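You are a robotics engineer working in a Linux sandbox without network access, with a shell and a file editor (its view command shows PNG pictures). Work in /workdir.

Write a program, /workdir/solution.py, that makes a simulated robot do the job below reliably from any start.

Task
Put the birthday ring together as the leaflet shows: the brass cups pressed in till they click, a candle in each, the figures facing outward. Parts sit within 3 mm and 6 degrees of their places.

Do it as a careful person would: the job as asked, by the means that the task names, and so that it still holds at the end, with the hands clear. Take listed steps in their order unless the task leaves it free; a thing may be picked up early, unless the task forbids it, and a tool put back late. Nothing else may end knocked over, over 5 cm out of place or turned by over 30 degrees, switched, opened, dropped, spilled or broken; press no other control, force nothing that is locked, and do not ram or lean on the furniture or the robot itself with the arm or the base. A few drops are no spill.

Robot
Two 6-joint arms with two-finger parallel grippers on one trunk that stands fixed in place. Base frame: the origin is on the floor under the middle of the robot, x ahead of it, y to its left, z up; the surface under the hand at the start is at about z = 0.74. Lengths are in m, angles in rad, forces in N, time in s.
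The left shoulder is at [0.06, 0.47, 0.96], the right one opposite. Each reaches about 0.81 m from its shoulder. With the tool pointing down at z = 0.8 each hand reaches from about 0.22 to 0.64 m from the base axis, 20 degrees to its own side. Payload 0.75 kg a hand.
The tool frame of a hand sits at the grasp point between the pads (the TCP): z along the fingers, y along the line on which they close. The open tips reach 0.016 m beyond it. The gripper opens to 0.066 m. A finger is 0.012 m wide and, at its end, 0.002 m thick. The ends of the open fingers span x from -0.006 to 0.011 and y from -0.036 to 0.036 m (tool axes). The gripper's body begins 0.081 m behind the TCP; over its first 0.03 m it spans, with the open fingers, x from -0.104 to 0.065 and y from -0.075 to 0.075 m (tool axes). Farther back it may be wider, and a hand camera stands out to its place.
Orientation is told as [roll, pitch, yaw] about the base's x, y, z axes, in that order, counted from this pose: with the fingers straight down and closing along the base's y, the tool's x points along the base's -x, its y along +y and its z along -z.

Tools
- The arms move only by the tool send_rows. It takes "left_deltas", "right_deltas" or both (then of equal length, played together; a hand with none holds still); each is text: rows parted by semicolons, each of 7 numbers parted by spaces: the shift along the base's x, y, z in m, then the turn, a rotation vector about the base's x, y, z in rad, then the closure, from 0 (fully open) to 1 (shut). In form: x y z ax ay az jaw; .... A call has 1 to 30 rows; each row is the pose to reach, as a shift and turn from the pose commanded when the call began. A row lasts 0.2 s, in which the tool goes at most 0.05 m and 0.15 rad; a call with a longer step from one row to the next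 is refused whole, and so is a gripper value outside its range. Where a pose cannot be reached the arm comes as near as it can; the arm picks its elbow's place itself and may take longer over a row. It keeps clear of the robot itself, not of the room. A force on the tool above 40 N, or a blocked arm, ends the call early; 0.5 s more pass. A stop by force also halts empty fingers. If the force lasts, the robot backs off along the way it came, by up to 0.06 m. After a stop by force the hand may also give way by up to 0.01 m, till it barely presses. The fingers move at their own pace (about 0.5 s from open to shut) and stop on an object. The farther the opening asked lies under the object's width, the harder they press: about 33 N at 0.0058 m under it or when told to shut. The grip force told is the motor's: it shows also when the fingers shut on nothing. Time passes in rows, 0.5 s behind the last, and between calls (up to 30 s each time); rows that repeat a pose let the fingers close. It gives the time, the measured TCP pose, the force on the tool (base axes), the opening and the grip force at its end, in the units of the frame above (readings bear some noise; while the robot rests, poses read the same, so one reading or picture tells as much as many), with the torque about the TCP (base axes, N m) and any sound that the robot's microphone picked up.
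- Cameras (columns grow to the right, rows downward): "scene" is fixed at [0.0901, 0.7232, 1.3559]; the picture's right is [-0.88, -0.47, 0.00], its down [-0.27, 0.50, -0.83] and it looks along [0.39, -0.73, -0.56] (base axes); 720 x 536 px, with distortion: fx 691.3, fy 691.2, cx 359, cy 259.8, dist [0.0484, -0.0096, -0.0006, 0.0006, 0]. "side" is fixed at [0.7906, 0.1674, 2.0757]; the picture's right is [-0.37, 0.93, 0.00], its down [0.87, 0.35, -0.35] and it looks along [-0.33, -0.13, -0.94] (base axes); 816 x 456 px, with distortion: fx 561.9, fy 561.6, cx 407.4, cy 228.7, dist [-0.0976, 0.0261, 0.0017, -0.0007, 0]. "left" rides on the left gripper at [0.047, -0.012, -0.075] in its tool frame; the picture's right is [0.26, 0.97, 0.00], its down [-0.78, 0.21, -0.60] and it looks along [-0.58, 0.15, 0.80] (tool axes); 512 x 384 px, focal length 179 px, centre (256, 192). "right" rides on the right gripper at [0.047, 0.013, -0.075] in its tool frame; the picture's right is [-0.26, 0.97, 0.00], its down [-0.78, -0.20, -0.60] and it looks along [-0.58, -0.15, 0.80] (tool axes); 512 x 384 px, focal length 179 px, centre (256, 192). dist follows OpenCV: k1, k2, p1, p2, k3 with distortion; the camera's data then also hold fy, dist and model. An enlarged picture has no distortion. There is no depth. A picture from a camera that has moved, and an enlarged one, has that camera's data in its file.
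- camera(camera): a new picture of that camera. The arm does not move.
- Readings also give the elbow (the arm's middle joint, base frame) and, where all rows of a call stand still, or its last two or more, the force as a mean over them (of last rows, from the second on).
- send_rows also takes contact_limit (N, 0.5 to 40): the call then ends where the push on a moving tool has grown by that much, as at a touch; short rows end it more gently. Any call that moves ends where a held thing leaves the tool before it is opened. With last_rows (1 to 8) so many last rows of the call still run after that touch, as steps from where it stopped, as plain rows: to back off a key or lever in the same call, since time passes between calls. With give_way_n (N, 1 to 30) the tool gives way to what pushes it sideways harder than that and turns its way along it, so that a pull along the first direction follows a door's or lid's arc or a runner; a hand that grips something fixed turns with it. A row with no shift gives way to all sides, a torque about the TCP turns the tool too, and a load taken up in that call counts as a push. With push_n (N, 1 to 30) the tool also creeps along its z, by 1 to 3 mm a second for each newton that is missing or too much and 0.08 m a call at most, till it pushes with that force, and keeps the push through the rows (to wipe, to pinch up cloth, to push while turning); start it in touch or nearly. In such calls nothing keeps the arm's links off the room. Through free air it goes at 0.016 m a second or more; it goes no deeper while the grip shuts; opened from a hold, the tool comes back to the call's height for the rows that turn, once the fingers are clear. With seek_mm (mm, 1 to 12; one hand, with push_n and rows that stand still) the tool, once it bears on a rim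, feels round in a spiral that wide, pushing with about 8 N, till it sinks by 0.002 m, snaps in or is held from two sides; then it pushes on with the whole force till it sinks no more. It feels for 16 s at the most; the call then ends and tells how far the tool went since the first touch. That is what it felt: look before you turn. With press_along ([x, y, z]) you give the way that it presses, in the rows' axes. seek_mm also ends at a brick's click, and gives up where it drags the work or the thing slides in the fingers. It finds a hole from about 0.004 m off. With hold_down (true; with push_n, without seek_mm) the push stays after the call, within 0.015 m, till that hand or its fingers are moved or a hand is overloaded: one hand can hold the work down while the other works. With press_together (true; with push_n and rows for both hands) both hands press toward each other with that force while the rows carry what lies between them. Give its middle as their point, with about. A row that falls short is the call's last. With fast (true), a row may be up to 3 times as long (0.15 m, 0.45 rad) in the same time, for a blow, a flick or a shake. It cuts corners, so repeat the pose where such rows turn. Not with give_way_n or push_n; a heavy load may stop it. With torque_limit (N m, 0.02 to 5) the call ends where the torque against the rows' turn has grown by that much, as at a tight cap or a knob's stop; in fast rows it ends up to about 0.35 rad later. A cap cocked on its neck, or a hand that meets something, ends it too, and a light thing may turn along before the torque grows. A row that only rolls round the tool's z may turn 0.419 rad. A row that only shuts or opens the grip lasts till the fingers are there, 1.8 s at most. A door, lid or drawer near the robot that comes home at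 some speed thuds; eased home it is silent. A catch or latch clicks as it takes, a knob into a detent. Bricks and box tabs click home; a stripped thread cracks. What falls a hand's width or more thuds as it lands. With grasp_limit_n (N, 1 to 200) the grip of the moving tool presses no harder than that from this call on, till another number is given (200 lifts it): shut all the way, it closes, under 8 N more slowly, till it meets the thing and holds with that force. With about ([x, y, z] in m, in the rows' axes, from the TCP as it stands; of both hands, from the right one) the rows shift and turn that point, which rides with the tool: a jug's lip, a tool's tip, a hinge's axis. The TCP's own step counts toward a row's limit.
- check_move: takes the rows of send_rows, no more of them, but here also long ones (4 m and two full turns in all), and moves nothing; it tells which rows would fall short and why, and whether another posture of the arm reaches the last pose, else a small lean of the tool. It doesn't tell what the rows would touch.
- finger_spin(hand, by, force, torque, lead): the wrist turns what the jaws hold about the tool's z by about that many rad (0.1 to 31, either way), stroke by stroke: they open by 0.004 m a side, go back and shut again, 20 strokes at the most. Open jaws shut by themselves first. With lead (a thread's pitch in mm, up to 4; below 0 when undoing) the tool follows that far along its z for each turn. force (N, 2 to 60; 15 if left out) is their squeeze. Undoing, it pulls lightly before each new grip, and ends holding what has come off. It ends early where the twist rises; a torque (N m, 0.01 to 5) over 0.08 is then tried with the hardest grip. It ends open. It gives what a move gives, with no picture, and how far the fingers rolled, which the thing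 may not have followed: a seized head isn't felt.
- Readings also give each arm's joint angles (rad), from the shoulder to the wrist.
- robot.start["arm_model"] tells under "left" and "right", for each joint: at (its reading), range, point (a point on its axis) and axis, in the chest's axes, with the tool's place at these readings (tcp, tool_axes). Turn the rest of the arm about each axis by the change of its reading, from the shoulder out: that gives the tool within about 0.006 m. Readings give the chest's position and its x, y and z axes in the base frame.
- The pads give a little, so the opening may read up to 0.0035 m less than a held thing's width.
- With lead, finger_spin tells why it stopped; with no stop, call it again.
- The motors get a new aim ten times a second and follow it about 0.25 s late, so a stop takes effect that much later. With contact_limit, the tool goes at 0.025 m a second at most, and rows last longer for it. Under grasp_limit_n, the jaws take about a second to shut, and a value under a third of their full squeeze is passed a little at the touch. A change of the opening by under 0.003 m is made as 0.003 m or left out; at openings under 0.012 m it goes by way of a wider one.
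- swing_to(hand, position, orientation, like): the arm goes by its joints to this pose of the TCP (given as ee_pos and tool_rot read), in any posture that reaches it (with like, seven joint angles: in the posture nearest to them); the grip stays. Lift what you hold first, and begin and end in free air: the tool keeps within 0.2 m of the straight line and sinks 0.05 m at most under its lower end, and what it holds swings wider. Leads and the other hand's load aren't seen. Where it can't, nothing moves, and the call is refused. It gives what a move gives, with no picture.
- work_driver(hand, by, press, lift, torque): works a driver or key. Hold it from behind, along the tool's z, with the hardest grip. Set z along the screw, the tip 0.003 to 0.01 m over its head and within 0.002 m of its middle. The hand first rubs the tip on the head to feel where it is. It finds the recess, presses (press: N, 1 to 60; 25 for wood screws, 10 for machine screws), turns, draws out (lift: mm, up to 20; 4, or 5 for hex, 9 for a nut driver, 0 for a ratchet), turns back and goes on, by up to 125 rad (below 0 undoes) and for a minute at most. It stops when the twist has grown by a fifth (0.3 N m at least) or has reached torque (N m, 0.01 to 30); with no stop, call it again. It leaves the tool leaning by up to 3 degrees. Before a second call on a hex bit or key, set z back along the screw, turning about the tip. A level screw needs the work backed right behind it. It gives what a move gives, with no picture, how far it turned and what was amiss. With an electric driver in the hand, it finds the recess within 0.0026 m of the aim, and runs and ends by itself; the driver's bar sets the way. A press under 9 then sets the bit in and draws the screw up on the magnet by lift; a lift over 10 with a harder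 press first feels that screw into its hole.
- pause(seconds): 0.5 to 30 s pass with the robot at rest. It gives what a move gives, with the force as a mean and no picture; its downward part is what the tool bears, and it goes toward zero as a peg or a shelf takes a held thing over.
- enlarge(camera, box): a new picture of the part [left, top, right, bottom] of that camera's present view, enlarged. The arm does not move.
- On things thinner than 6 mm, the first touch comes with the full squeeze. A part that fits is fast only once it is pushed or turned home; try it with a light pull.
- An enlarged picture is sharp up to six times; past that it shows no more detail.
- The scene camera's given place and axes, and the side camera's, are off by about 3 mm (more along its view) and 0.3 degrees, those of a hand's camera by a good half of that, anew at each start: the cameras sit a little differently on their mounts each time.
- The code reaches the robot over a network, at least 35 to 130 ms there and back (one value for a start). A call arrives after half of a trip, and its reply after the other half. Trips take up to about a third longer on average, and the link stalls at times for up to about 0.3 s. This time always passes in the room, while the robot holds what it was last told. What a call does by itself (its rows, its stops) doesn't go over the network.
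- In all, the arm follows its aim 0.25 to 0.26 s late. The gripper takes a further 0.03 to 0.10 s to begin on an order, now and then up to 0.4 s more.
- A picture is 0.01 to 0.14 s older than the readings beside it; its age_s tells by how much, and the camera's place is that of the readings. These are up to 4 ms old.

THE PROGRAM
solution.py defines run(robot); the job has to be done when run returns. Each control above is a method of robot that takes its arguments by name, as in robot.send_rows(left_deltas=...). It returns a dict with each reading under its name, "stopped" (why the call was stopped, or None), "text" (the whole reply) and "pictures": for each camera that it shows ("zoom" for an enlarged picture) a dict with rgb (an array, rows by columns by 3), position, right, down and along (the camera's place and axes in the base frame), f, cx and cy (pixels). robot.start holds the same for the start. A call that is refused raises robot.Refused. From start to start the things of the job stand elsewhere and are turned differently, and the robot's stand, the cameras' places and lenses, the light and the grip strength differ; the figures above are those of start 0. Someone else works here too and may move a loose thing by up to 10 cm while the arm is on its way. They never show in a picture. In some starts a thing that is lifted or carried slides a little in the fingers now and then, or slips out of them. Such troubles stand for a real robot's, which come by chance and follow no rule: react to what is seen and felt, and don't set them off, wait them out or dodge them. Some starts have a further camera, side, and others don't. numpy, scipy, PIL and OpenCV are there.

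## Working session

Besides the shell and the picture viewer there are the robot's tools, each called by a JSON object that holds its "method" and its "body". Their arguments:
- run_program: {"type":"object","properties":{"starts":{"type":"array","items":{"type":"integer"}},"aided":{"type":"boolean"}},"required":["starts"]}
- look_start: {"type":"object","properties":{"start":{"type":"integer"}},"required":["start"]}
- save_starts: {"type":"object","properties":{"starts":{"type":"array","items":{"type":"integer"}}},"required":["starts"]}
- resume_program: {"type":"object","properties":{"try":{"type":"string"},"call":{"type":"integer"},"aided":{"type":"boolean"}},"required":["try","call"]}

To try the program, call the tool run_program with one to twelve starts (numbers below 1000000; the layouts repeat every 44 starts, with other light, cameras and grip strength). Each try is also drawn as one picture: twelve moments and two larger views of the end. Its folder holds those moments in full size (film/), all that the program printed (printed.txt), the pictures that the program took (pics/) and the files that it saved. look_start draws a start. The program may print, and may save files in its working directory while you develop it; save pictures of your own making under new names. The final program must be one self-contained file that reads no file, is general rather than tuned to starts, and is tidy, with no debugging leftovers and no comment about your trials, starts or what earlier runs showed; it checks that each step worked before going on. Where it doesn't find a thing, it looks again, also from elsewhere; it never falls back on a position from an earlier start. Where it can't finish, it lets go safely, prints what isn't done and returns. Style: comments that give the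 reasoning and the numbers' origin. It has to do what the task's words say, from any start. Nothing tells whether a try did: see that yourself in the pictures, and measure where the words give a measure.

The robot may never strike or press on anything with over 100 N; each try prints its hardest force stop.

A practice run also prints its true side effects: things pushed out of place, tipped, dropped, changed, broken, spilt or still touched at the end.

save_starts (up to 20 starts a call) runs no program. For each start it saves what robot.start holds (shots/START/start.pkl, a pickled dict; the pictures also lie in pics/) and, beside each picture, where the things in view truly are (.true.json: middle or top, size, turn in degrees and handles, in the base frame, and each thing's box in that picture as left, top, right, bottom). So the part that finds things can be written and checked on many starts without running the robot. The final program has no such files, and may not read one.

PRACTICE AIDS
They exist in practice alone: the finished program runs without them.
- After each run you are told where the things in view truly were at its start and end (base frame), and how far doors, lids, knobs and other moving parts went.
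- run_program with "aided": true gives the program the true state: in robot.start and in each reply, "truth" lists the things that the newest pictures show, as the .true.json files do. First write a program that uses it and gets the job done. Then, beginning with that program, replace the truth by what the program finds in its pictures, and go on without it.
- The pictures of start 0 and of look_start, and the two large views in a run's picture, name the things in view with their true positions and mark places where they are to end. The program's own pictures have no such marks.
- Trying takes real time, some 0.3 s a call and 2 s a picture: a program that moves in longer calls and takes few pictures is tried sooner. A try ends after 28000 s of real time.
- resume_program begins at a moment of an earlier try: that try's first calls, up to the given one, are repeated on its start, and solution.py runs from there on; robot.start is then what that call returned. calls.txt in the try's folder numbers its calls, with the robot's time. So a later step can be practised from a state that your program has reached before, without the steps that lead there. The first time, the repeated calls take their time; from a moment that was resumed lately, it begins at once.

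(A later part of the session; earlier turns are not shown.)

```bash
cd /workdir && cat src/a_geometry.py src/b_shapes.py
```

```text
import cv2
import numpy as np
from scipy import ndimage

MM = 1e-3
DEG = np.pi / 180
TABLE = 0.74                       # height of the table top, from the robot's data sheet
UP = np.array([0.0, 0.0, 1.0])
DOWN = np.diag([-1.0, 1.0, -1.0])  # tool axes with the fingers straight down


# ---------------------------------------------------------------- poses

def turn(vector):
    """Rotation matrix of a rotation vector."""
    return cv2.Rodrigues(np.asarray(vector, float))[0]


def turn_vector(R):
    """Rotation vector of a rotation matrix."""
    axis = 0.5 * np.array([R[2, 1] - R[1, 2], R[0, 2] - R[2, 0], R[1, 0] - R[0, 1]])
    sine, cosine = np.linalg.norm(axis), 0.5 * (np.trace(R) - 1)
    if cosine < -0.99:
        return cv2.Rodrigues(np.ascontiguousarray(R))[0].ravel()
    return axis * (np.arctan2(sine, cosine) / sine if sine > 1e-12 else 1.0)


def rotation(angle, i, j):
    """Rotations from axis i toward axis j, for one angle or an array of them."""
    R = np.tile(np.eye(3), np.shape(angle) + (1, 1))
    R[..., i, i] = R[..., j, j] = np.cos(angle)
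    R[..., j, i], R[..., i, j] = np.sin(angle), -np.sin(angle)
    return R


def rot_x(angle):
    return rotation(angle, 1, 2)


def rot_y(angle):
    return rotation(angle, 2, 0)


def rot_z(angle):
    return rotation(angle, 0, 1)


def pose(R=None, p=(0, 0, 0)):
    T = np.eye(4)
    if R is not None:
        T[:3, :3] = R
    T[:3, 3] = p
    return T


def inverse(T):
    return pose(T[:3, :3].T, -T[:3, :3].T @ T[:3, 3])


def apply(T, points):
    if T.ndim > 2:
        return points @ T[:, :3, :3].swapaxes(1, 2) + T[:, None, :3, 3]
    return np.asarray(points) @ T[:3, :3].T + T[:3, 3]


def shifted(T, shift):
    return pose(T[:3, :3], T[:3, 3] + shift)


def nudged(T, step):
    """T moved by a shift and a turn about its own origin, both in base axes."""
    return pose(turn(step[3:]) @ T[:3, :3], T[:3, 3] + step[:3])


def difference(T, origin):
    """The step for which nudged(origin, step) is T."""
    return np.r_[T[:3, 3] - origin[:3, 3], turn_vector(T[:3, :3] @ origin[:3, :3].T)]


def flat(x, y, yaw=0.0, z=TABLE):
    return pose(rot_z(yaw), (x, y, z))


def yaw_of(T):
    return np.arctan2(T[1, 0], T[0, 0])


def lean_of(T):
    """Angle between a thing's own z axis and the vertical."""
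    return np.arccos(np.clip(T[2, 2], -1, 1))


def wrap(angle):
    return (angle + np.pi) % (2 * np.pi) - np.pi


def unit(v):
    return v / np.maximum(np.linalg.norm(v, axis=-1, keepdims=True), 1e-12)


def norm(v):
    return np.linalg.norm(v, axis=-1)


def cross(a, b):
    return np.stack([a[..., 1] * b[..., 2] - a[..., 2] * b[..., 1],
                     a[..., 2] * b[..., 0] - a[..., 0] * b[..., 2],
                     a[..., 0] * b[..., 1] - a[..., 1] * b[..., 0]], -1)


def aligning(a, b):
    """The smallest rotation that takes the direction a to the direction b."""
    axis = cross(a, b)
    return turn(unit(axis) * np.arctan2(norm(axis), a @ b))
from a_geometry import *


# ---------------------------------------------------------------- shapes of the parts
# All sizes were measured in enlarged pictures of the parts. A part's origin lies under its
# middle, with z up. A quarter has y outward and its knob at +x; a figure's front faces -y.

class Solid:
    """A closed surface through a stack of rings, each running counter-clockwise."""

    def __init__(self, rings, colour):
        self.colour = colour
        self.rings = a = np.asarray(rings, float) * MM
        b = np.roll(a, -1, 1)
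        self.quads = np.stack([a[:-1], b[:-1], b[1:], a[1:]], 2)
        caps = [np.broadcast_to(sign * cross(a[i], b[i]).sum(0), a[:1].shape)
                for i, sign in ((0, -1), (-1, 1))]
        self.normals = unit(np.concatenate([caps[0], cross(b[1:] - a[:-1], a[1:] - b[:-1]), caps[1]]))
        self.middles = np.concatenate([a[:1], self.quads.mean(2), a[-1:]])

    def facing(self, eye):
        return ((eye - self.middles) * self.normals).sum(-1) > 0

    def contour(self, eye):
        """The edges between faces turned to the eye and faces turned away, solid on the left."""
        front = self.facing(eye)
        a, b = self.rings, np.roll(self.rings, -1, 1)
        above, below = front[1:] & ~front[:-1], front[:-1] & ~front[1:]
        side, before = front[1:-1], np.roll(front[1:-1], 1, 1)
        rising, falling = before & ~side, side & ~before
        return (np.concatenate([a[above], b[below], a[:-1][rising], a[1:][falling]]),
                np.concatenate([b[above], a[below], a[1:][rising], a[:-1][falling]]))


def arc(x, y, radius, start, end, count):
    angle = np.linspace(start, end, count) * DEG
    return np.c_[x + radius * np.cos(angle), y + radius * np.sin(angle)]


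def lathe(profile, colour):
    circle = arc(0, 0, 1, 0, 360, 33)[:-1]
    return Solid([np.c_[circle * r, np.full(len(circle), z)] for r, z in profile], colour)


def plate(outline, colour):
    """A figure's plate: its outline in x and z, 12 mm thick."""
    x, z = np.asarray(outline, float).T
    return Solid([np.c_[x, np.full(len(x), y), z] for y in (6.0, -6.0)], colour)


RING_RADIUS = 82 * MM              # the circle through the holes; the ring is 44 mm wide
RING_HEIGHT = 18 * MM
HOLES = np.array([[side * RING_RADIUS * np.sin(22.5 * DEG),
                   RING_RADIUS * (np.cos(22.5 * DEG) - 1), RING_HEIGHT] for side in (1, -1)])
HOLE_RADIUS = 8.25 * MM
CHAMFER = 0.8 * MM                 # on the upper edges of a quarter and of its holes
NEXT_QUARTER = pose(rot_z(np.pi / 2), (-RING_RADIUS, -RING_RADIUS, 0))


def quarter_outline(inset, gap=0.2, knob=7.5, neck=4.5, socket=8.0, slot=5.0, reach=9.0):
    """Outline in mm, drawn in the first quadrant round the ring's centre and then turned."""
    outer, inner, end = 104 - inset, 60 + inset, gap + inset
    knob, neck, socket, slot = knob - inset, neck - inset, socket + inset, slot + inset
    a, b = np.arcsin(end / outer) / DEG, np.arcsin(end / inner) / DEG
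    k, s = np.arcsin(neck / knob) / DEG, np.arcsin(slot / socket) / DEG
    points = np.vstack([
        arc(0, 0, outer, a, 90 - a, 31), [[end, 82 + slot]],
        arc(reach, 82, socket, 180 - s, s - 180, 19), [[end, 82 - slot]],
        arc(0, 0, inner, 90 - b, b, 23), [[82 - neck, end]],
        arc(82, -reach, knob, 90 + k, 450 - k, 19), [[82 + neck, end]]])
    return points @ rot_z(45 * DEG)[:2, :2].T - [0, 82]


def quarter_solids(colour):
    return [Solid([np.c_[o, np.full(len(o), z)] for o, z in
                   ((quarter_outline(0), 0), (quarter_outline(0), 17.2), (quarter_outline(0.8), 18))],
                  colour)]


def heart_outline():
    t = np.linspace(2.4, -2.4, 37)
    return np.c_[20.8 * np.sin(t) ** 3,
                 32.5 + 1.3 * (13 * np.cos(t) - 5 * np.cos(2 * t) - 2 * np.cos(3 * t) - np.cos(4 * t))]


def flower_outline():
    petals = [arc(12.7 * np.cos(a * DEG), 35.6 + 12.7 * np.sin(a * DEG), 8.7, a - 77, a + 77, 9)[:-1]
              for a in (-30, 30, 90, 150, 210)]
    return np.vstack(petals + [[[-8.5, 20.9], [-6.5, 17], [6.5, 17]]])


FIVE_OUTLINE = np.array([
    (7, 16.5), (10, 19.5), (12, 25), (12.5, 32), (12, 40), (10, 45.5), (7, 48), (3, 48.8), (0, 48.3),
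    (-2.2, 46.5), (-2.2, 52.6), (11, 52.6), (11, 62), (-11.7, 62), (-12, 36.5), (-2.3, 36.5),
    (-2, 38.5), (0, 40.3), (2.2, 38), (2.2, 25.5), (0, 23.2), (-2.2, 25.5), (-2.3, 32), (-12.5, 32),
    (-12.3, 24), (-10.5, 19.5), (-7, 16.5)])
PEG = [(7, 0), (8, 1), (8, 11), (11, 11), (11, 14.5), (8, 17)]
CUP = [(7, 0), (8, 1), (8, 10), (10, 10), (12.5, 25)]
PEG_LENGTH = {"cup": 10 * MM, "five": 11 * MM, "flower": 11 * MM, "heart": 11 * MM}
CANDLE = [(6, 0), (6, 68), (1.5, 75)]

# A finger's cross-sections in the tool frame: z, x from and to, and y from and to beyond half
# the opening. They were fitted to the fingers' silhouettes in the hand cameras' pictures.
FINGER = np.array([(-72, -18, 17, 12, 27), (-58, -24, 20, 7.7, 28), (-50, -25, 29.5, 6.6, 25),
                   (-42, -22, 23.5, 5.2, 23), (-34, -17.5, 18.5, 4.1, 23), (0, -7.7, 12.7, 1.1, 7.1),
                   (16, -1, 7.3, 0.1, 1)])
OPEN = 66 * MM


def finger_solids(width, sections=FINGER):
    solids = []
    for side in (1, -1):
        rings = []
        for z, x0, x1, *across in sections:
            y0, y1 = sorted(side * (width / 2 / MM + y) for y in across)
            rings.append([(x0, y0, z), (x1, y0, z), (x1, y1, z), (x0, y1, z)])
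        solids.append(Solid(rings, "dark"))
    return solids


SOLIDS = {colour: quarter_solids(colour) for colour in ("blue", "green", "yellow", "red")}
SOLIDS.update(cup=[lathe(CUP, "brass")], candle=[lathe(CANDLE, "wax")],
              five=[plate(FIVE_OUTLINE, "purple"), lathe(PEG, "wood")],
              flower=[plate(flower_outline(), "orange"), lathe(PEG, "wood")],
              heart=[plate(heart_outline(), "pink"), lathe(PEG, "wood")],
              fingertips=finger_solids(OPEN, FINGER[-3:]))
QUARTERS = ("blue", "green", "yellow", "red")
FIGURES = ("five", "flower", "heart")


def points_within(outline, spacing):
    """A grid of points (mm) that lie well inside an outline."""
    contour = np.asarray(outline, np.float32)
    steps = np.arange(-30, 31) * float(spacing)
    return np.array([(u, v) for u in steps for v in steps
                     if cv2.pointPolygonTest(contour, (u, v), True) > 1.5])


def core_points(kind):
    """Points inside the coloured body of a part."""
    if kind in QUARTERS:
        return np.insert(points_within(quarter_outline(0), 8), 2, 10, axis=1) * MM
    if kind == "candle":
        return np.outer(np.arange(15, 68, 4), UP) * MM
    if kind == "cup":
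        section = points_within(CUP + [(-r, z) for r, z in CUP[::-1]], 4)
        return np.vstack([np.insert(section, axis, 0, axis=1) for axis in (0, 1)]) * MM
    return np.insert(points_within(SOLIDS[kind][0].rings[0][:, ::2] / MM, 5), 1, 0, axis=1) * MM


def corners(kind):
    return np.vstack([solid.rings.reshape(-1, 3) for solid in SOLIDS[kind]])


def resting_poses(kind):
    """The ways in which a part can rest on the table, upright first."""
    tips = {"cup": (0, 80, 180), "candle": (0, 90)}.get(kind, (0,) if kind in QUARTERS else (0, 97, -97))
    poses = [pose(rot_x(tip * DEG)) for tip in tips]
    poses = [shifted(T, UP * (TABLE - apply(T, corners(kind))[:, 2].min())) for T in poses]
    if kind == "candle":
        poses[0][2, 3] += 4 * MM   # in its rack a candle stands 5 mm over the table
    return poses


COUNTS = dict.fromkeys(QUARTERS + FIGURES, 1) | {"cup": 5, "candle": 5}
CORES = {kind: core_points(kind) for kind in COUNTS}
```

```bash
cd /workdir && cat src/d_arm.py
```

```text
from c_vision import *


# ---------------------------------------------------------------- the arms
# Link lengths, joint ranges and the camera's mount are those of robot.start["arm_model"] and of
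# the data sheet. The left arm is the mirror image of the right one.

UPPER_ARM, FOREARM, WRIST = 0.30585, 0.300, 0.1997
ELBOW_CRANK = 0.19595              # the upper arm's own bend
MOUNT = pose(np.array([[-0.2560, -0.7758, -0.5767], [0.9667, -0.2055, -0.1527],
                       [0.0, -0.5966, 0.8025]]), (0.0472, 0.01245, -0.0755))
# Inside the joints' ranges, and clear of a straight elbow or wrist: with the elbow under 0.75 rad
# its friction alone reads as nearly the 40 N that stop a move.
LOWEST = np.array([-1.3, -1.0, 0.75, -2.2, 0.3, -2.98])
HIGHEST = np.array([2.0, 1.18, 2.7, 2.2, 2.14, 2.98])
# Friction keeps each joint this far behind its aim (rad), and the shoulder hangs under its aim.
DRAG = np.array([2.5, 19.0, 10.0, 2.5, 5.5, 4.0]) * 1e-3
SAG = np.array([0.0, 12.0, 3.0, 0.0, 1.0, 0.0]) * 1e-3


class Trouble(Exception):
    """A step did not go as planned; the text says how."""


class Arm:
    """One arm. Poses are true ones, as far as errors holds what its readings get wrong."""

    def __init__(self, robot, name):
        self.robot, self.name = robot, name
        self.side = 1 if name == "right" else -1
        self.shoulder = np.array([0.06, -0.47 * self.side, 0.96])
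        mirror = np.diag([1.0, self.side, 1.0, 1.0])
        self.mount = mirror @ MOUNT @ np.diag([self.side, 1.0, 1.0, 1.0])
        self.calibrate(np.zeros(18))
        self.lag = {1: DRAG - SAG, -1: -DRAG - SAG}
        self.white = np.ones(3, np.float32)
        self.jaw = 0.0
        self.lens = [robot.start["pictures"][name][key] for key in ("f", "cx", "cy")]
        self.read(robot.start)
        self.aim, self.aim_known = self.q, False

    def calibrate(self, errors):
        """Errors: six of the joints' zeros, six of the shoulder's pose, six of the camera's."""
        self.errors = errors
        self.base = nudged(pose(None, self.shoulder), errors[6:12]) @ pose(None, -self.shoulder)
        self.eye = nudged(self.mount, errors[12:])

    def reading(self, q):
        """The tool's pose that the robot reads, or is told, at these joint angles."""
        waist = rot_z(self.side * q[0])
        forearm = waist @ rot_y(q[1] + q[2])
        R = forearm @ rot_z(self.side * q[3]) @ rot_y(q[4]) @ rot_z(self.side * q[5])
        elbow = self.shoulder + waist @ rot_y(q[1] + ELBOW_CRANK)[:, 2] * UPPER_ARM
        return pose(R, elbow + forearm[:, 2] * FOREARM + R[:, 2] * WRIST)

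    def angles(self, T):
        """The inverse of reading, with the elbow up; out of reach the elbow comes out straight."""
        x, y, z = (T[..., :3, 3] - T[..., :3, 2] * WRIST - self.shoulder).T
        waist, out = np.arctan2(y, x), np.hypot(x, y)
        cosine = (out ** 2 + z ** 2 - UPPER_ARM ** 2 - FOREARM ** 2) / (2 * UPPER_ARM * FOREARM)
        bend = np.arccos(np.clip(cosine, -1, 1))
        rise = np.arctan2(out, z) - np.arctan2(FOREARM * np.sin(bend), UPPER_ARM + FOREARM * np.cos(bend))
        M = rot_y(-rise - bend) @ rot_z(-waist) @ T[..., :3, :3]
        return np.stack([self.side * waist, rise - ELBOW_CRANK, bend + ELBOW_CRANK,
                         self.side * np.arctan2(M[..., 1, 2], M[..., 0, 2]),
                         np.arccos(np.clip(M[..., 2, 2], -1, 1)),
                         self.side * np.arctan2(M[..., 2, 1], -M[..., 2, 0])], -1)

    def tool(self, q):
        return self.base @ self.reading(q + self.errors[:6])

    def joints(self, T):
        q = self.angles(inverse(self.base) @ T) - self.errors[:6]
        q[..., 5] = wrap(q[..., 5])
        return q

    def reaches(self, T, margin=0.0):
        q = self.joints(T)
        return ((q >= LOWEST + margin) & (q <= HIGHEST - margin)).all(-1)

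    @property
    def T(self):
        return self.tool(self.q)

    def read(self, reply):
        # The pose is told in finer steps than the joints are, so the joints are taken from it.
        roll, pitch, yaw = reply[self.name + "_tool_rot"]
        self.q = self.angles(pose(rot_z(yaw) @ rot_y(pitch) @ rot_x(roll) @ DOWN,
                                  reply[self.name + "_ee_pos"]))
        self.width = reply[self.name + "_gripper_width"]
        self.force = np.array(reply[self.name + "_ft_force"])
        self.reply = reply

    def swing(self, q):
        """Aim at these joint angles in absolute terms, which rows, being relative, cannot do."""
        T = self.reading(q)
        R = T[:3, :3] @ DOWN
        angles = [np.arctan2(R[2, 1], R[2, 2]), -np.arcsin(R[2, 0]), np.arctan2(R[1, 0], R[0, 0])]
        self.read(self.robot.swing_to(hand=self.name, position=T[:3, 3].tolist(),
                                      orientation=[float(a) for a in angles],
                                      like=np.insert(q, 2, 0.0).tolist()))
        self.aim, self.aim_known = q, not self.reply["stopped"]

    def play(self, aims, **options):
        """Send the joints through these aims. Returns whether they ran without a stop."""
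        steps = []
        for aim in aims:
            last = steps[-1] if steps else self.aim
            step = difference(self.reading(aim), self.reading(last))
            count = int(max(norm(step[:3]) / 0.036, norm(step[3:]) / 0.12)) + 1
            steps += [last + (aim - last) * (i + 1) / count for i in range(count)]
        for first in range(0, len(steps), 24):
            chunk, origin = steps[first:first + 24], self.reading(self.aim)
            rows = "; ".join(" ".join(f"{v:.5f}" for v in (*difference(self.reading(q), origin), self.jaw))
                             for q in chunk)
            self.read(self.robot.send_rows(**{self.name + "_deltas": rows}, **options))
            self.aim = chunk[-1]
            if self.reply["stopped"]:
                self.aim, self.aim_known = self.q, False
                return False
        return True

    def follow(self, path, learn=True, **options):
        """Move the joints along a path, aiming ahead of it by what their friction holds back."""
        path = np.array(path)
        moves = np.diff(np.vstack([self.q, path]), axis=0)
        ahead = self.aim - self.q
        way, travelled, aims = np.zeros(6), np.zeros(6), []
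        for q, move in zip(path, moves):
            # A joint turns about only for more than the 1.5 mrad step of its encoder.
            travelled = np.where(move * travelled < 0, move, travelled + move)
            way = np.where(np.abs(travelled) > 1.2e-3, np.sign(travelled), way)
            lag = np.where(way > 0, self.lag[1], self.lag[-1])
            aims.append(np.where(way == 0, self.q + ahead, q + lag))
        # The slack is taken up first, so that all joints set off together.
        way_out = np.sign(path[min(2, len(path) - 1)] - self.q) * (way != 0)
        slack = np.where(way_out == 0, ahead, np.where(way_out > 0, self.lag[1], self.lag[-1]))
        done = self.play([self.q + slack] + aims, **options)
        if done and learn:
            for sign, lag in self.lag.items():
                seen = np.clip(self.aim - self.q, sign * DRAG - SAG - 2 * DRAG - 0.01,
                               sign * DRAG - SAG + 2 * DRAG + 0.01)
                lag += np.where(way == sign, 0.3 * (seen - lag), 0)
        return done

    def line(self, start, end, step=0.02):
        """Joint angles along a straight line between two poses, as near as the arm reaches."""
        whole = difference(end, start)
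        count = int(max(norm(whole[:3]) / step, norm(whole[3:]) / 0.1)) + 1
        poses = np.array([nudged(start, whole * (i + 1) / count) for i in range(count)])
        return list(np.clip(self.joints(poses), LOWEST - 0.08, HIGHEST + 0.04))

    def glide(self, T, step=0.02, **options):
        return self.follow(self.line(self.T, T, step), **options)

    def set_jaw(self, width, **options):
        self.jaw = float(np.clip(1 - width / OPEN, 0, 1))
        return self.play([self.aim], **options)

    def picture(self, box):
        return self.robot.enlarge(camera=self.name, box=[int(v) for v in box])["pictures"]["zoom"]

    def wide_view(self):
        """The upper half of the camera's view, which the fingers leave free, at twice the size."""
        left, right = self.picture((0, 0, 256, 192)), self.picture((256, 0, 512, 192))
        return HandView(self, dict(left, rgb=np.hstack([left["rgb"], right["rgb"]])))

    def close_view(self, points, border=12 * MM):
        """A picture enlarged, by four times at most, to what lies round these points."""
        local = apply(inverse(self.T @ self.eye), points)
        depth = np.maximum(local[:, 2:], 0.03)
        f, size = self.lens[0], np.array([512, 384])
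        low = np.clip(((local[:, :2] - border) / depth * f).min(0) + self.lens[1:], 0, size)
        high = np.clip(((local[:, :2] + border) / depth * f).max(0) + self.lens[1:], 0, size)
        extent = np.ceil(128 * max(((high - low) / size).max(), 0.25)) * np.array([4, 3])
        corner = np.clip(np.rint((low + high - extent) / 2), 0, size - extent)
        return HandView(self, self.picture((*corner, *(corner + extent))))


def evenly(start, end):
    """Joint angles that go evenly from start to end."""
    count = int((np.abs(end - start) / [0.05, 0.05, 0.05, 0.09, 0.09, 0.09]).max()) + 1
    return list(np.linspace(start, end, count + 1)[1:])


class HandView(View):
    """A picture from a hand's camera, in which the fingers hide their part."""

    def __init__(self, arm, picture):
        super().__init__(picture, arm.white)
        self.arm, self.q, self.width = arm, arm.q, arm.width
        self.place()

    def place(self):
        """Put the camera where the arm's calibration has it."""
        tool = self.arm.tool(self.q)
        self.T = tool @ self.arm.eye
        fingers = self.draw(finger_solids(self.width), tool)
        self.hidden = cv2.dilate(fingers, np.ones((2 * int(self.f / 90) + 1,) * 2, np.uint8))

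    @property
    def tool(self):
        """The tool's pose that goes with the camera's, which a fit may have corrected."""
        return self.T @ inverse(self.arm.eye)


def tool_axes(yaw, lean=0.0, toward=0.0):
    """Fingers down with the camera behind them as seen along yaw, then leant to point toward."""
    return turn(lean * np.array([np.sin(toward), -np.cos(toward), 0])) @ rot_z(yaw) @ DOWN
```

```bash
cd /workdir && cat src/c_vision.py
```

```text
from b_shapes import *


# ---------------------------------------------------------------- pictures

# Hue and strength of each colour in the plane (log R/G, log B/G), with the table as white:
# hue, half width of the hue (degrees), and the strengths between which it is that colour.
COLOURS = {"blue": (134, 22, 0.20, 9), "green": (-138, 25, 0.20, 9), "yellow": (-78, 13, 0.36, 9),
           "red": (-2, 14, 0.36, 9), "brass": (-73, 15, 0.40, 9), "orange": (-48, 13, 0.48, 9),
           "pink": (17, 20, 0.20, 0.62), "purple": (63, 20, 0.22, 9), "wax": (-72, 11, 0.14, 0.42),
           "wood": (-58, 22, 0.16, 0.70)}


def chroma(rgb):
    level = np.log(rgb + 8.0)      # the 8 keeps the grain of dark pixels from counting as colour
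    return level[..., 0] - level[..., 1], level[..., 2] - level[..., 1]


def likeness(rgb, colour):
    """How much white-balanced pixels look like a colour, from 0 to 1."""
    hue, width, weakest, strongest = COLOURS[colour]
    a, b = chroma(rgb)
    strength = np.hypot(a, b)
    off = np.abs(wrap(np.arctan2(b, a) - hue * DEG)) / (width * DEG)
    return (np.clip(2.0 - 1.5 * off, 0, 1) * np.clip((strength / weakest - 0.7) / 0.6, 0, 1)
            * np.clip((1.15 - strength / strongest) / 0.3, 0, 1))


class View:
    """A picture with its camera; T takes camera axes (right, down, along) to the base frame."""

    def __init__(self, picture, white):
        self.T = pose(np.c_[picture["right"], picture["down"], picture["along"]], picture["position"])
        u, _, vt = np.linalg.svd(self.T[:3, :3])
        self.T[:3, :3] = u @ vt
        self.f = picture["f"]
        self.centre = np.array([picture["cx"], picture["cy"]]) - 0.5
        self.raw = np.asarray(picture["rgb"])
        self.size = np.array(self.raw.shape[1::-1])
        self.hidden = np.zeros(self.raw.shape[:2], np.uint8)
        self.balance(white)

    def balance(self, white):
        # Burnt-out pixels have lost the light's colour cast, so they are left as they are.
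        rgb = cv2.GaussianBlur(self.raw.astype(np.float32), (0, 0), 0.6)
        burnt = np.clip((rgb.min(2, keepdims=True) - 205) / 45, 0, 1)
        self.rgb = (rgb / (white + burnt * (1 - white))).astype(np.float32)
        self.maps = {}

    def likeness(self, colour):
        if colour not in self.maps:
            self.maps[colour] = (255 * likeness(self.rgb, colour)).astype(np.uint8)
        return self.maps[colour].astype(np.float32) / 255

    def project(self, points):
        local = (points - self.T[:3, 3]) @ self.T[:3, :3]
        return local[..., :2] / np.maximum(local[..., 2:], 0.003) * self.f + self.centre

    def depth(self, points):
        return (points - self.T[:3, 3]) @ self.T[:3, 2]

    def ray(self, pixels):
        d = (np.asarray(pixels, float) - self.centre) / self.f
        return np.concatenate([d, np.ones_like(d[..., :1])], -1) @ self.T[:3, :3].T

    def on_plane(self, pixels, z):
        d = self.ray(pixels)
        return self.T[:3, 3] + d * ((z - self.T[2, 3]) / np.minimum(d[..., 2:], -1e-3))

    def inside(self, pixels, border=0):
        return ((pixels >= border) & (pixels <= self.size - 1 - border)).all(-1)

    def sample(self, pixels, image=None):
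        """The picture's values on a two-dimensional array of pixels."""
        return cv2.remap(self.rgb if image is None else image, pixels.astype(np.float32), None,
                         cv2.INTER_LINEAR, borderMode=cv2.BORDER_REPLICATE)

    def lookup(self, mask, pixels):
        u, v = np.clip(np.rint(pixels), 0, self.size - 1).astype(int).T
        return mask[v, u] > 0

    def draw(self, solids, T):
        """The silhouette of solids at the pose T."""
        mask = np.zeros_like(self.hidden)
        eye = apply(inverse(T), self.T[:3, 3])
        for solid in solids:
            front = solid.facing(eye)
            corners = [solid.rings[i][None] for i in (0, -1) if front[i, 0]]
            for faces in corners + [solid.quads[front[1:-1]]]:
                points = apply(T, faces)
                points = points[(self.depth(points) > 0.003).all(-1)]
                pixels = np.rint(np.clip(self.project(points), -3000, 3000) * 8).astype(np.int32)
                shown = ((pixels.max(1) > 0) & (pixels.min(1) < 8 * self.size)).all(-1)
                for polygon in pixels[shown]:
                    cv2.fillPoly(mask, [polygon], 1, shift=3)
        return mask


def table_white(rgb):
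    """The light's colour cast, taken from the commonest pale colour in a picture."""
    pixels = rgb[::3, ::3].reshape(-1, 3).astype(np.float32)
    pixels = pixels[(pixels.min(1) > 85) & (pixels.max(1) < 245)]
    if len(pixels) < 200:
        return np.ones(3, np.float32)
    a, b = chroma(pixels)
    near = np.hypot(a - 0.04, b + 0.06) < 0.2
    for _ in range(4):
        if near.sum() < 100:
            return np.ones(3, np.float32)
        near = np.hypot(a - np.median(a[near]), b - np.median(b[near])) < 0.05
    return np.median(pixels[near] / pixels[near].mean(1, keepdims=True), 0)


# ---------------------------------------------------------------- fitting shapes to pictures

def spread(shift, tilt, axes=np.eye(3)):
    """Information matrix of a pose from its standard deviations along and about some axes."""
    blocks = [axes @ np.diag(1.0 / np.square(np.broadcast_to(s, 3))) @ axes.T for s in (shift, tilt)]
    return np.block([[blocks[0], np.zeros((3, 3))], [np.zeros((3, 3)), blocks[1]]])


class Body:
    """A shape whose pose is being fitted, with what was known of that pose before.

    Sunk is the length of its foot that may be hidden in a hole.
    """

    def __init__(self, kind, T, prior, sunk=-1.0):
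        self.kind, self.T, self.before, self.prior, self.sunk = kind, T.copy(), T.copy(), prior, sunk
        self.count = self.matched = 0

    @property
    def score(self):
        """The share of the outline in view that lies on edges of the right colour."""
        return self.matched / max(self.count, 12)


def outline_points(view, body, cover, low_cover, spacing=4.0):
    """Points on a body's outline: places, outward normals in the picture, and their colours.

    Cover marks the pixels where something hides the body, low_cover where only its foot.
    """
    solids = SOLIDS[body.kind]
    eye = apply(inverse(body.T), view.T[:3, 3])
    own = view.draw(solids, body.T)
    found = []
    for solid in solids:
        a, b = (apply(body.T, ends) for ends in solid.contour(eye))
        keep = (view.depth(a) > 0.01) & (view.depth(b) > 0.01)
        a, b = a[keep], b[keep]
        along = view.project(b) - view.project(a)
        length = np.minimum(norm(along), 300)
        ends = np.cumsum(length)
        if len(ends) == 0 or ends[-1] < spacing:
            continue
        at = np.arange(spacing / 2, ends[-1], max(spacing, ends[-1] / 400))
        edge = np.searchsorted(ends, at)
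        points = b[edge] + (a - b)[edge] * ((ends[edge] - at) / length[edge])[:, None]
        normals = unit(along[edge])[:, ::-1] * [-1, 1]
        keep = (~view.lookup(own, view.project(points) + 2.0 * normals)
                & ((points - body.T[:3, 3]) @ body.T[:3, 2] > body.sunk))
        found.append((points[keep], normals[keep], solid.colour))
    if body.kind in QUARTERS:
        found += [hole_points(view, body.T, hole, spacing) for hole in HOLES]
    result = []
    for points, normals, colour in found:
        pixels = view.project(points)
        keep = (view.inside(pixels, 4) & ~view.lookup(cover, pixels)
                & ~(view.lookup(low_cover, pixels) & (points[:, 2] < TABLE + RING_HEIGHT - 4 * MM)))
        if keep.any():
            result.append((points[keep], normals[keep], colour))
    return result


def hole_points(view, T, hole, spacing):
    """The rim of a hole's dark bore, which on the near side may hide behind the chamfer."""
    eye = apply(inverse(T), view.T[:3, 3]) - hole
    size = view.f * HOLE_RADIUS / norm(eye)
    if eye[2] < 0.3 * norm(eye) or size < 5 or view.depth(apply(T, hole)) < 0.02:
        return np.zeros((0, 3)), np.zeros((0, 2)), "dark"
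    angle = np.linspace(0, 2 * np.pi, int(np.clip(2 * np.pi * size / spacing, 8, 48)), endpoint=False)
    out = np.c_[np.cos(angle), np.sin(angle), 0 * angle]
    upper = (out @ eye - HOLE_RADIUS > eye[2])[:, None]
    local = hole + out * HOLE_RADIUS + np.where(upper, out * CHAMFER, -UP * CHAMFER)
    points = apply(T, local)
    along = view.project(apply(T, local + 0.1 * MM * cross(UP, out))) - view.project(points)
    return points, unit(along)[:, ::-1] * [-1, 1], "dark"


def find_edges(view, pixels, normals, colour, reach):
    """For each outline point, the distance along its normal to the best edge, and its quality."""
    half = 2
    step = max(reach / 24, 1.0)
    count = int(np.ceil(reach / step))
    t = np.arange(-count - half - 1, count + half + 2) * step
    line = pixels[:, None] + t[None, :, None] * normals[:, None]
    across = (normals[:, ::-1] * [-1, 1])[:, None]
    rgb = (view.sample(line - across) + view.sample(line) + view.sample(line + across)) / 3
    index = np.arange(half + 1, len(t) - half - 1)
    inner, outer = rgb[:, index - half], rgb[:, index + half]
    level = np.log(rgb + 12)
    slope = norm(level[:, index + 1] - level[:, index - 1])
    strength = slope / (slope + 0.12)
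    if colour == "dark":
        fits = np.clip((np.log(outer.sum(-1) + 30) - np.log(inner.sum(-1) + 30)) / 0.25, 0, 1)
        quality = strength * fits
    else:
        like = likeness(rgb, colour)
        within = np.maximum(like[:, index - half], like[:, index - half - 1])
        beyond = np.minimum(like[:, index + half], like[:, index + half + 1])
        # Against a background of a like colour only the edge itself tells, so it counts less.
        quality = strength * within * (1 - 0.7 * beyond)
    best = np.argmax(quality * (1 - 0.35 * (t[index] / (count * step)) ** 2), 1)
    rows = np.arange(len(best))
    # The edge lies where the blend from the inner to the outer colour changes fastest.
    blend = (rgb * unit(outer - inner)[rows, best][:, None]).sum(-1)
    rise = np.maximum(np.diff(blend, axis=1), 0)
    window = index[best][:, None] + np.arange(-half, half)
    weight = rise[rows[:, None], window] ** 2 + 1e-9
    offset = ((t[window] + step / 2) * weight).sum(1) / weight.sum(1)
    return offset, quality[rows, best]


def fit(views, bodies, camera_prior=None, others=(), reaches=(12, 6, 3, 3)):
    """Move the bodies, and the camera if it has a prior, till outlines lie on the edges seen.

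    With a camera prior, all views come from one place. The search narrows through reaches (pixels).
    Others are (kind, pose) of things that may stand in front. Returns the information matrix.
    """
    start = views[0].T.copy()
    size = 6 * (len(bodies) + 1)
    for reach in reaches:
        matches = []
        for view in views:
            eye = view.T[:3, 3]
            things = [(b.kind, b.T, b) for b in bodies] + [(kind, T, None) for kind, T in others]
            things.sort(key=lambda thing: nearness(thing[0], thing[1], eye))
            cover = view.hidden.copy()
            masks = [view.draw(SOLIDS[kind], T) for kind, T, _ in things]
            low = [lies_low(kind, T) for kind, T, _ in things]
            for i, (_, _, body) in enumerate(things):
                if body is not None:
                    low_cover = sum((mask for j, mask in enumerate(masks) if low[i] and low[j] and j != i),
                                    np.zeros_like(cover))
                    for points, normals, colour in outline_points(view, body, cover, low_cover):
                        pixels = view.project(points)
                        offset, quality = find_edges(view, pixels, normals, colour, reach)
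                        matches.append((view, body, apply(inverse(body.T), points), normals,
                                        pixels + offset[:, None] * normals, quality))
                if not low[i]:
                    cover |= cv2.dilate(masks[i], np.ones((5, 5), np.uint8))
        for softness in (0.6, 0.3, 0.15):
            H, g = np.zeros((size, size)), np.zeros(size)
            H[:6, :6] = np.eye(6) * 1e14 if camera_prior is None else camera_prior
            g[:6] = -H[:6, :6] @ difference(views[0].T, start)
            for i, body in enumerate(bodies):
                k = slice(6 * i + 6, 6 * i + 12)
                H[k, k], g[k] = body.prior, -body.prior @ difference(body.T, body.before)
                body.count = body.matched = 0
            for view, body, local, normals, edges, quality in matches:
                points = apply(body.T, local)
                pixels = view.project(points)
                miss = ((edges - pixels) * normals).sum(1)
                slant = ((pixels - view.centre) * normals).sum(1, keepdims=True)
                push = np.c_[normals * view.f, -slant] @ view.T[:3, :3].T / view.depth(points)[:, None]
                J = np.c_[-push, -cross(points - view.T[:3, 3], push),
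                          push, cross(points - body.T[:3, 3], push)]
                # An edge is good to about a pixel, and a shape to 0.2 mm; neighbours err alike.
                grain = np.hypot(0.7, 0.2 * MM * view.f / view.depth(points))
                scale = np.maximum(grain, softness * reach)
                weight = (np.clip((quality - 0.08) / 0.3, 0, 1) / (1 + (miss / scale) ** 2) ** 2
                          / (2 * scale) ** 2)
                k = np.r_[0:6, 6 * bodies.index(body) + 6 + np.arange(6)]
                H[np.ix_(k, k)] += J.T @ (J * weight[:, None])
                g[k] += J.T @ (weight * miss)
                body.count += len(miss)
                body.matched += int(((np.abs(miss) < 2 * grain) & (quality > 0.15)).sum())
            step = np.linalg.solve(H, g)
            if camera_prior is not None:
                camera = nudged(views[0].T, step[:6])
                for view in views:
                    view.T = camera
            for i, body in enumerate(bodies):
                body.T = nudged(body.T, step[6 * i + 6:6 * i + 12])
    return H


def lies_low(kind, T):
    return kind in QUARTERS and T[2, 3] < TABLE + 4 * MM


def nearness(kind, T, eye):
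    """Sorts things from front to back; quarters on the table lie under everything else."""
    if lies_low(kind, T):
        return 10.0
    return norm(T[:2, 3] - eye[:2]) - 5 * max(T[2, 3] - TABLE, 0)
```

```bash
cd /workdir && cat src/e_finding.py src/f_table.py
```

```text
from d_arm import *


# ---------------------------------------------------------------- finding the parts

CELL = 3 * MM
LAYERS = np.array([4, 11, 19, 28, 38, 49, 61]) * MM      # heights over the table
AREA = (np.array([0.14, -0.52]), np.array([0.82, 0.52]))  # all that the hands can reach on it


def grid_points(area, z):
    x, y = np.meshgrid(*(np.arange(low, high, CELL) for low, high in zip(*area)), indexing="ij")
    return np.stack([x, y, np.full_like(x, z)], -1)


def seen_at(view, points, image, hidden):
    """A picture's values at a grid of points, and weights that are zero where it shows none."""
    pixels = view.project(points)
    depth = view.depth(points)
    shown = view.inside(pixels, 1) & (depth > 0.02) & (view.sample(pixels, hidden) == 0)
    # Pictures count by their sharpness, up to the half millimetre per pixel that is of use.
    return view.sample(pixels, image), shown * np.minimum(view.f / np.maximum(depth, 0.02) / 2000, 1) ** 2


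def colour_volume(views, colour, area, layers, known=()):
    """How far the views agree on a colour in each cell of space; things known hide their part."""
    total = weights = 0.0
    for view in views:
        hidden = view.hidden.copy()
        for kind, T in known:
            hidden |= cv2.dilate(view.draw(SOLIDS[kind], T), np.ones((3, 3), np.uint8))
        points = np.concatenate([grid_points(area, TABLE + z) for z in layers])
        like, weight = seen_at(view, points, view.likeness(colour), hidden)
        total, weights = total + like * weight, weights + weight
    # A cell that no picture shows speaks neither for the colour nor against it.
    volume = (total + 0.3 * 0.02) / (weights + 0.02)
    return volume.reshape(len(layers), -1, volume.shape[1])


def proposals(views, kind, area=AREA, known=(), least=0.45):
    """Poses of a part that are filled with its colour: for one place after another, the best few."""
    layers = LAYERS[1:2] if kind in QUARTERS else LAYERS
    volume = colour_volume(views, SOLIDS[kind][0].colour, area, layers, known)
    seeds = np.argwhere(volume.max(0) > 0.55)
    volume = np.pad(volume, ((0, 0), (30, 30), (30, 30)))
    options, ways, scores = [], [], []
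    for way, rest in enumerate(resting_poses(kind)):
        standing = abs(rest[2, 2]) > 0.9 and kind not in QUARTERS
        for yaw in range(0, 360 if not standing else 180 if kind in FIGURES else 1, 10):
            T = pose(rot_z(yaw * DEG)) @ rest
            core = apply(T, CORES[kind])
            middle = np.zeros(2) if kind in QUARTERS else core[:, :2].mean(0)
            cells = seeds[:, None] + 30 + np.rint((core[:, :2] - middle) / CELL).astype(int)
            layer = np.abs(core[:, 2:] - TABLE - layers).argmin(1)
            scores.append(volume[layer, cells[..., 0], cells[..., 1]].mean(1))
            options.append(shifted(T, np.r_[-middle, 0]))
            ways.append(way)
    scores = np.array(scores)
    apart = 70 * MM if kind in QUARTERS else 30 * MM if kind in FIGURES else 20 * MM
    while scores.size and scores.max() > least:
        near = norm(seeds - seeds[scores.max(0).argmax()]) * CELL < apart
        best, chosen = scores[:, near].max(1), []
        for i in np.argsort(-best):
            alike = [options[j] for j in chosen if ways[j] == ways[i]]
            if (best[i] > 0.75 * best.max() and len(alike) < 2
                    and all(norm(difference(options[i], T)[3:]) > 35 * DEG for T in alike)):
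                chosen.append(i)
        # Where a pose fits over a patch of cells, the patch's middle is taken.
        places = [area[0] + seeds[near][scores[i, near] > best[i] - 0.03].mean(0) * CELL for i in chosen]
        yield best.max(), [shifted(options[i], np.r_[place, 0]) for i, place in zip(chosen, places)]
        scores[:, near] = 0


def resting_body(kind, T, shift=5 * MM, yaw=15 * DEG):
    """A body for a part that rests on the table, where only a candle has room to lean."""
    standing = abs(T[2, 2]) > 0.9
    rise, tip = (0.2 * MM, 0.1 * DEG) if standing and kind != "candle" else (2 * MM, 2 * DEG)
    sunk = 15 * MM if standing and kind == "candle" else -1.0
    return Body(kind, T, spread([shift, shift, rise], [tip, tip, yaw]), sunk)


def showing(views, kind, T, most=5):
    """The views that show a part best."""
    def worth(view):
        core = apply(T, CORES[kind])
        pixels = view.project(core)
        share = np.mean(view.inside(pixels, 2) & ~view.lookup(view.hidden, pixels) & (view.depth(core) > 0.02))
        return share ** 2 * view.f / norm(core.mean(0) - view.T[:3, 3]) * (share > 0.3)

    return [view for view in sorted(views, key=worth, reverse=True)[:most] if worth(view) > 0]


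def find(views, kind, area=AREA, known=(), tries=30):
    """Parts of a kind that the views show, as fitted bodies, the surest first."""
    found = []
    for _, (colour_score, poses) in zip(range(tries), proposals(views, kind, area, known)):
        bodies = [resting_body(kind, T) for T in poses]
        chosen = showing(views, kind, poses[0])
        if not chosen:
            continue
        for body in bodies:
            reach = 4 * MM * max(view.f / view.depth(body.T[:3, 3]) for view in chosen)
            fit(chosen, [body], None, known, (max(reach, 5), max(reach / 2, 4), 3))
        best = max(bodies, key=lambda body: body.score)
        best.colour_score = colour_score
        found.append(best)
    return sorted(found, key=lambda body: -body.score * body.colour_score)


# ---------------------------------------------------------------- calibrating the arms
# The hands lie some degrees from where they are read, mostly through the joints' zeros. Seeing
# the same parts from many postures gives those zeros, and the parts' places along with them.

ERROR_SPREAD = np.r_[0.025, 0.010, 0.010, 0.055, 0.055, 0.055, [4 * MM] * 3, [0.005] * 3,
                     [0.7 * MM] * 3, [0.004] * 3]


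def camera_shift(views):
    """How far a camera sits from its nominal place, from where it sees the open fingertips."""
    shifts = []
    for view in views:
        view.T, view.hidden = view.arm.mount, np.zeros_like(view.hidden)
        tips = Body("fingertips", np.eye(4), spread(2.5 * MM, 1e-4))
        fit([view], [tips], reaches=(24, 12, 6, 3))
        shifts.append((tips.matched, -tips.T[:3, 3]))
    shifts.sort(key=lambda item: -item[0])
    return np.median([shift for _, shift in shifts[:len(shifts) // 2 + 1]], 0)


class Sighting:
    """A part's pose as one picture alone has it, and how well that picture tells it."""

    def __init__(self, view, index, body, information):
        self.view, self.index, self.camera, self.T = view, index, view.T, body.T
        sight = body.T[:3, 3] - view.T[:3, 3]
        # A blurred outline seems a little too large or small, which spoils the distance of small
        # parts; the readings themselves are good to half a millimetre and a tenth of a degree.
        blur = np.r_[sight * (0.004 if body.kind in QUARTERS else 0.05), np.zeros(3)]
        noise = np.diag(np.r_[[0.7 * MM] * 3, [0.003] * 3] ** 2)
        self.information = np.linalg.inv(np.linalg.inv(information) + np.outer(blur, blur) + noise)


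def sighting(view, index, kind, T, others, slack):
    """Fit a part to one picture, from a pose that may be off by slack; None if it does not fit."""
    tip = 0.1 if kind in QUARTERS else 0.03
    body = Body(kind, T, spread(2 * slack, [tip, tip, 0.15]), resting_body(kind, T).sunk)
    reach = slack * view.f / view.depth(T[:3, 3])
    H = fit([view], [body], None, others, [r for r in (reach, reach * 0.6, reach * 0.3) if r > 4] + [4, 3])
    if body.score > 0.6 and body.matched > (40 if kind in QUARTERS else 12):
        return Sighting(view, index, body, H[6:, 6:] - 0.9 * body.prior)
    return None


def adjust(arms, sightings, parts, centres):
    """Solve for the arms' errors, which scatter about centres, and the poses of parts."""
    base = 18 * len(arms)
    for round_ in range(8):
        size = base + 6 * len(parts)
        H, g = np.zeros((size, size)), np.zeros(size)
        for i, arm in enumerate(arms):
            k = slice(18 * i, 18 * i + 18)
            H[k, k], g[k] = np.diag(ERROR_SPREAD ** -2), (centres[i] - arm.errors) / ERROR_SPREAD ** 2
        for i, part in enumerate(parts):
            k = slice(base + 6 * i, base + 6 * i + 6)
            H[k, k], g[k] = part.prior, -part.prior @ difference(part.T, part.before)
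        slopes = {view: camera_slopes(view) for view in {s.view for s in sightings}}
        for s in sightings:
            camera, slope = slopes[s.view]
            T = parts[s.index].T
            miss = difference(s.camera @ inverse(camera) @ T, s.T)
            moved = np.vstack([slope[:3] + cross(slope[3:].T, T[:3, 3] - camera[:3, 3]).T, slope[3:]])
            J = np.c_[-moved, np.eye(6)]
            # The first rounds forgive much; the later ones leave out what does not agree.
            W = s.information / (1 + miss @ s.information @ miss / (9 * 4.0 ** max(4 - round_, 0)))
            k = np.r_[18 * arms.index(s.view.arm) + np.arange(18), base + 6 * s.index + np.arange(6)]
            H[np.ix_(k, k)] += J.T @ W @ J
            g[k] -= J.T @ W @ miss
        step = np.linalg.solve(H, g)
        for i, arm in enumerate(arms):
            arm.calibrate(arm.errors + step[18 * i:18 * i + 18])
        for i, part in enumerate(parts):
            part.T = nudged(part.T, step[base + 6 * i:base + 6 * i + 6])


def camera_slopes(view):
    """A view's camera pose, and how it changes with each of its arm's errors."""
    arm, errors = view.arm, view.arm.errors
    poses = []
    for step in np.vstack([np.eye(18) * 1e-5, np.zeros(18)]):
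        arm.calibrate(errors + step)
        poses.append(arm.tool(view.q) @ arm.eye)
    return poses[-1], np.array([difference(T, poses[-1]) for T in poses[:-1]]).T / 1e-5


def first_sightings(views):
    """The quarters as each picture alone shows them, before the arms are calibrated."""
    sightings = []
    for view in views:
        for index, kind in enumerate(QUARTERS):
            for _, (_, poses) in zip(range(2), proposals([view], kind, least=0.65)):
                sightings.append(sighting(view, index, kind, poses[0], (), 12 * MM))
    return [s for s in sightings if s is not None]


def calibrate(arms, views):
    """Find the arms' errors and the four quarters; None if a quarter was not seen."""
    centres = []
    for arm in arms:
        own = [view for view in views if view.arm is arm]
        arm.white = np.median([table_white(view.raw) for view in own], 0)
        for view in own:
            view.balance(arm.white)
        centres.append(np.r_[np.zeros(12), camera_shift(own), np.zeros(3)])
        arm.calibrate(centres[-1])
        for view in own:
            view.place()
    sightings, parts = first_sightings(views), []
    for index, kind in enumerate(QUARTERS):
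        poses = [s.T for s in sightings if s.index == index]
        if len(poses) < 2:
            return None
        # The sighting nearest to the others starts each quarter off, so stray ones do not.
        T = min(poses, key=lambda T: sum(min(norm(T[:2, 3] - U[:2, 3]), 0.06) for U in poses))
        parts.append(resting_body(kind, flat(*T[:2, 3], yaw_of(T)), 0.1, 1.0))
    for slack in (6 * MM, 3 * MM, None):
        adjust(arms, sightings, parts, centres)
        for view in views:
            view.place()
        if slack:
            sightings = [sighting(view, index, part.kind, part.T,
                                  [(other.kind, other.T) for other in parts if other is not part], slack)
                         for index, part in enumerate(parts)
                         for view in showing(views, part.kind, part.T, len(views))]
            sightings = [s for s in sightings if s is not None]
    return parts
from e_finding import *


# ---------------------------------------------------------------- what else is on the table

LEAFLET_SIZE = np.array([420, 305]) * MM     # A3 on a stand that leans back by 30 degrees
LEAFLET_AXES = rot_y(30 * DEG) @ np.array([[0, 0, -1], [-1, 0, 0], [0, 1, 0.0]])
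# Patches of plain colour in its drawings: mm right of its middle and up from the table.
LEAFLET_SPOTS = {"blue": [(-178, 222), (-153, 232), (-130, 230), (88, 76), (101, 78)],
                 "green": [(-81, 228), (-74, 208), (71, 48), (76, 35), (-135, 45)],
                 "yellow": [(45, 206), (75, 211), (88, 25), (112, 28), (-100, 23)],
                 "red": [(175, 240), (181, 222), (124, 58), (118, 70), (-70, 52)]}


def find_leaflet(views):
    """The leaflet's pose (x right, y up its face, z out of it), or None if no view shows it."""
    def match(places):
        score = 0.0
        for colour, spots in LEAFLET_SPOTS.items():
            x, y, z = (np.array(spots) * MM @ LEAFLET_AXES[:, :2].T).T
            c, s = np.cos(places[:, 2:]), np.sin(places[:, 2:])
            points = np.stack([places[:, :1] + c * x - s * y, places[:, 1:2] + s * x + c * y,
                               TABLE + z + 0 * c], -1)
            seen = [seen_at(view, points, view.likeness(colour), view.hidden) for view in views]
            score += (sum(like * weight for like, weight in seen)
                      / (sum(weight for _, weight in seen) + 0.02)).mean(1)
        return score / len(LEAFLET_SPOTS)

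    place, span = np.array([0.65, 0.0, 0.0]), np.array([0.15, 0.3, 12 * DEG])
    for steps in (np.array([8 * MM, 8 * MM, 4 * DEG]), np.array([2 * MM, 2 * MM, 0.7 * DEG])):
        axes = [np.arange(-reach, reach + step / 2, step) for reach, step in zip(span, steps)]
        places = place + np.stack(np.meshgrid(*axes), -1).reshape(-1, 3)
        score = match(places)
        place, span = places[score > 0.95 * score.max()].mean(0), 1.5 * steps
    return flat(*place) @ pose(LEAFLET_AXES) if score.max() > 0.4 else None


def bareness(view):
    """How much each pixel looks like the bare table: pale, and not much darker than in a shadow."""
    light = view.rgb.mean(2)
    pale = np.clip((0.20 - np.hypot(*chroma(view.rgb))) / 0.08, 0, 1)
    usual = np.percentile(light[(pale > 0.5) & (view.hidden == 0)], 70) if pale.any() else 255
    return (pale * np.clip((light / usual - 0.22) / 0.1, 0, 1)).astype(np.float32)


class Table:
    """Where the table top is bare, and how high the racks and other people's things stand on it."""

    def __init__(self, views, parts):
        self.leaflet = find_leaflet(views)
        points = grid_points(AREA, TABLE + LAYERS[0])
        self.cells = points[..., :2]
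        total, weights, clear = 0.01, 0.01, []
        for view in views:
            known = np.zeros_like(view.hidden)
            for kind, T in parts:
                known |= cv2.dilate(view.draw(SOLIDS[kind], T), np.ones((7, 7), np.uint8))
            bare = bareness(view)
            clear.append(cv2.erode(np.max([bare, view.likeness("wood"), known], 0), np.ones((5, 5))))
            bare, weight = seen_at(view, points, bare, view.hidden | known)
            total, weights = total + bare * np.sqrt(weight), weights + np.sqrt(weight)
        covered = total / weights < 0.6

        # The floor shows along the map's near border; thin dark lines, like the joint to the
        # next table, must not tie other things to it.
        solid = ndimage.binary_opening(np.pad(covered, 2, "edge"), np.ones((4, 4)))[2:-2, 2:-2]
        labels, _ = ndimage.label(solid)
        floor = np.isin(labels, labels[0][labels[0] > 0])
        behind = np.zeros_like(floor)
        if self.leaflet is not None:
            behind = leaflet_distance(self.leaflet, points) < 3 * MM
        rim = ndimage.binary_dilation(floor, iterations=5)     # it lies in the robot's shadow
        taken = ndimage.binary_opening(covered & ~rim & ~behind, np.ones((3, 3)))

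        # The wooden racks are boards 20 mm thick. Above that, the space over a taken cell is
        # empty from where one view sees the table, a board or a known part through it.
        steps = np.arange(22, 200, 4) * MM
        stacks = points[taken][:, None] * [1, 1, 0] + np.outer(TABLE + steps, UP)
        empty = np.zeros(stacks.shape[:2], bool)
        for view, image in zip(views, clear):
            bare, weight = seen_at(view, stacks, image, view.hidden)
            empty |= (bare > 0.7) & (weight > 0)
        empty[:, -1] = True
        self.heights = np.zeros(taken.shape)
        self.heights[taken] = steps[empty.argmax(1)]

        under_parts = np.zeros_like(covered)
        for kind, T in parts:
            for x, y, radius, _ in columns(kind, T):
                under_parts |= norm(self.cells - [x, y]) < radius + 12 * MM
        self.bare = ((weights > 0.06) | under_parts) & ~taken & ~floor & ~behind
        self.room = ndimage.distance_transform_edt(np.pad(self.bare, 1))[1:-1, 1:-1] * CELL
        tops = ndimage.maximum_filter(self.heights, 2, origin=-1)[::2, ::2]
        self.columns = np.c_[self.cells[::2, ::2][tops > 0] + CELL / 2,
                             np.full((tops > 0).sum(), CELL), TABLE + tops[tops > 0]]

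    def room_at(self, places):
        """The radius of the bare patch round each of these places."""
        index = np.clip(np.rint((places - AREA[0]) / CELL).astype(int), 0, np.array(self.room.shape) - 1)
        return self.room[index[..., 0], index[..., 1]]


def leaflet_distance(leaflet, points):
    """Distance from the leaflet and from the space behind it that its stand takes up."""
    u, v, out = np.moveaxis(apply(inverse(leaflet), points), -1, 0)
    beyond = np.maximum([np.abs(u) - LEAFLET_SIZE[0] / 2, v - LEAFLET_SIZE[1], out], 0)
    return np.sqrt((beyond ** 2).sum(0))


def columns(kind, T):
    """A part as upright cylinders that contain it: rows of x, y, radius and top."""
    if kind in QUARTERS:
        angle = np.linspace(-42, 42, 13) * DEG
        spine = np.vstack([np.c_[r * np.sin(angle), r * np.cos(angle) - 82, 0 * angle + 18]
                           for r in (69, 82, 95)] + [[64.3, -30.4, 18]])
        return np.insert(apply(T, spine * MM), 2, 9.5 * MM, axis=1)
    if kind in FIGURES and T[2, 2] > 0.9:
        half, top = corners(kind).max(0)[::2]
        spine = apply(T, [(x, 0, top) for x in np.linspace(-1, 1, 5) * (half - 5 * MM)] + [(0, 0, 17 * MM)])
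        return np.insert(spine, 2, [7 * MM] * 5 + [11 * MM], axis=1)
    if abs(T[2, 2]) > 0.9:
        radius, top = corners(kind).max(0)[::2]
        ends = apply(T, np.outer([0, 0.5, 1], UP * top))
        return np.c_[ends[:, :2], [radius] * 3, np.maximum(ends[:, 2], ends[[0, 0, 2], 2])]
    # A lying part is covered by thin columns over its corners and its core.
    points = apply(T, np.vstack([corners(kind), CORES[kind]]))
    cells = np.unique(np.rint(points[:, :2] / (5 * MM)), axis=0) * 5 * MM
    return np.c_[cells, np.tile([6 * MM if kind == "candle" else 4 * MM, points[:, 2].max()], (len(cells), 1))]
```

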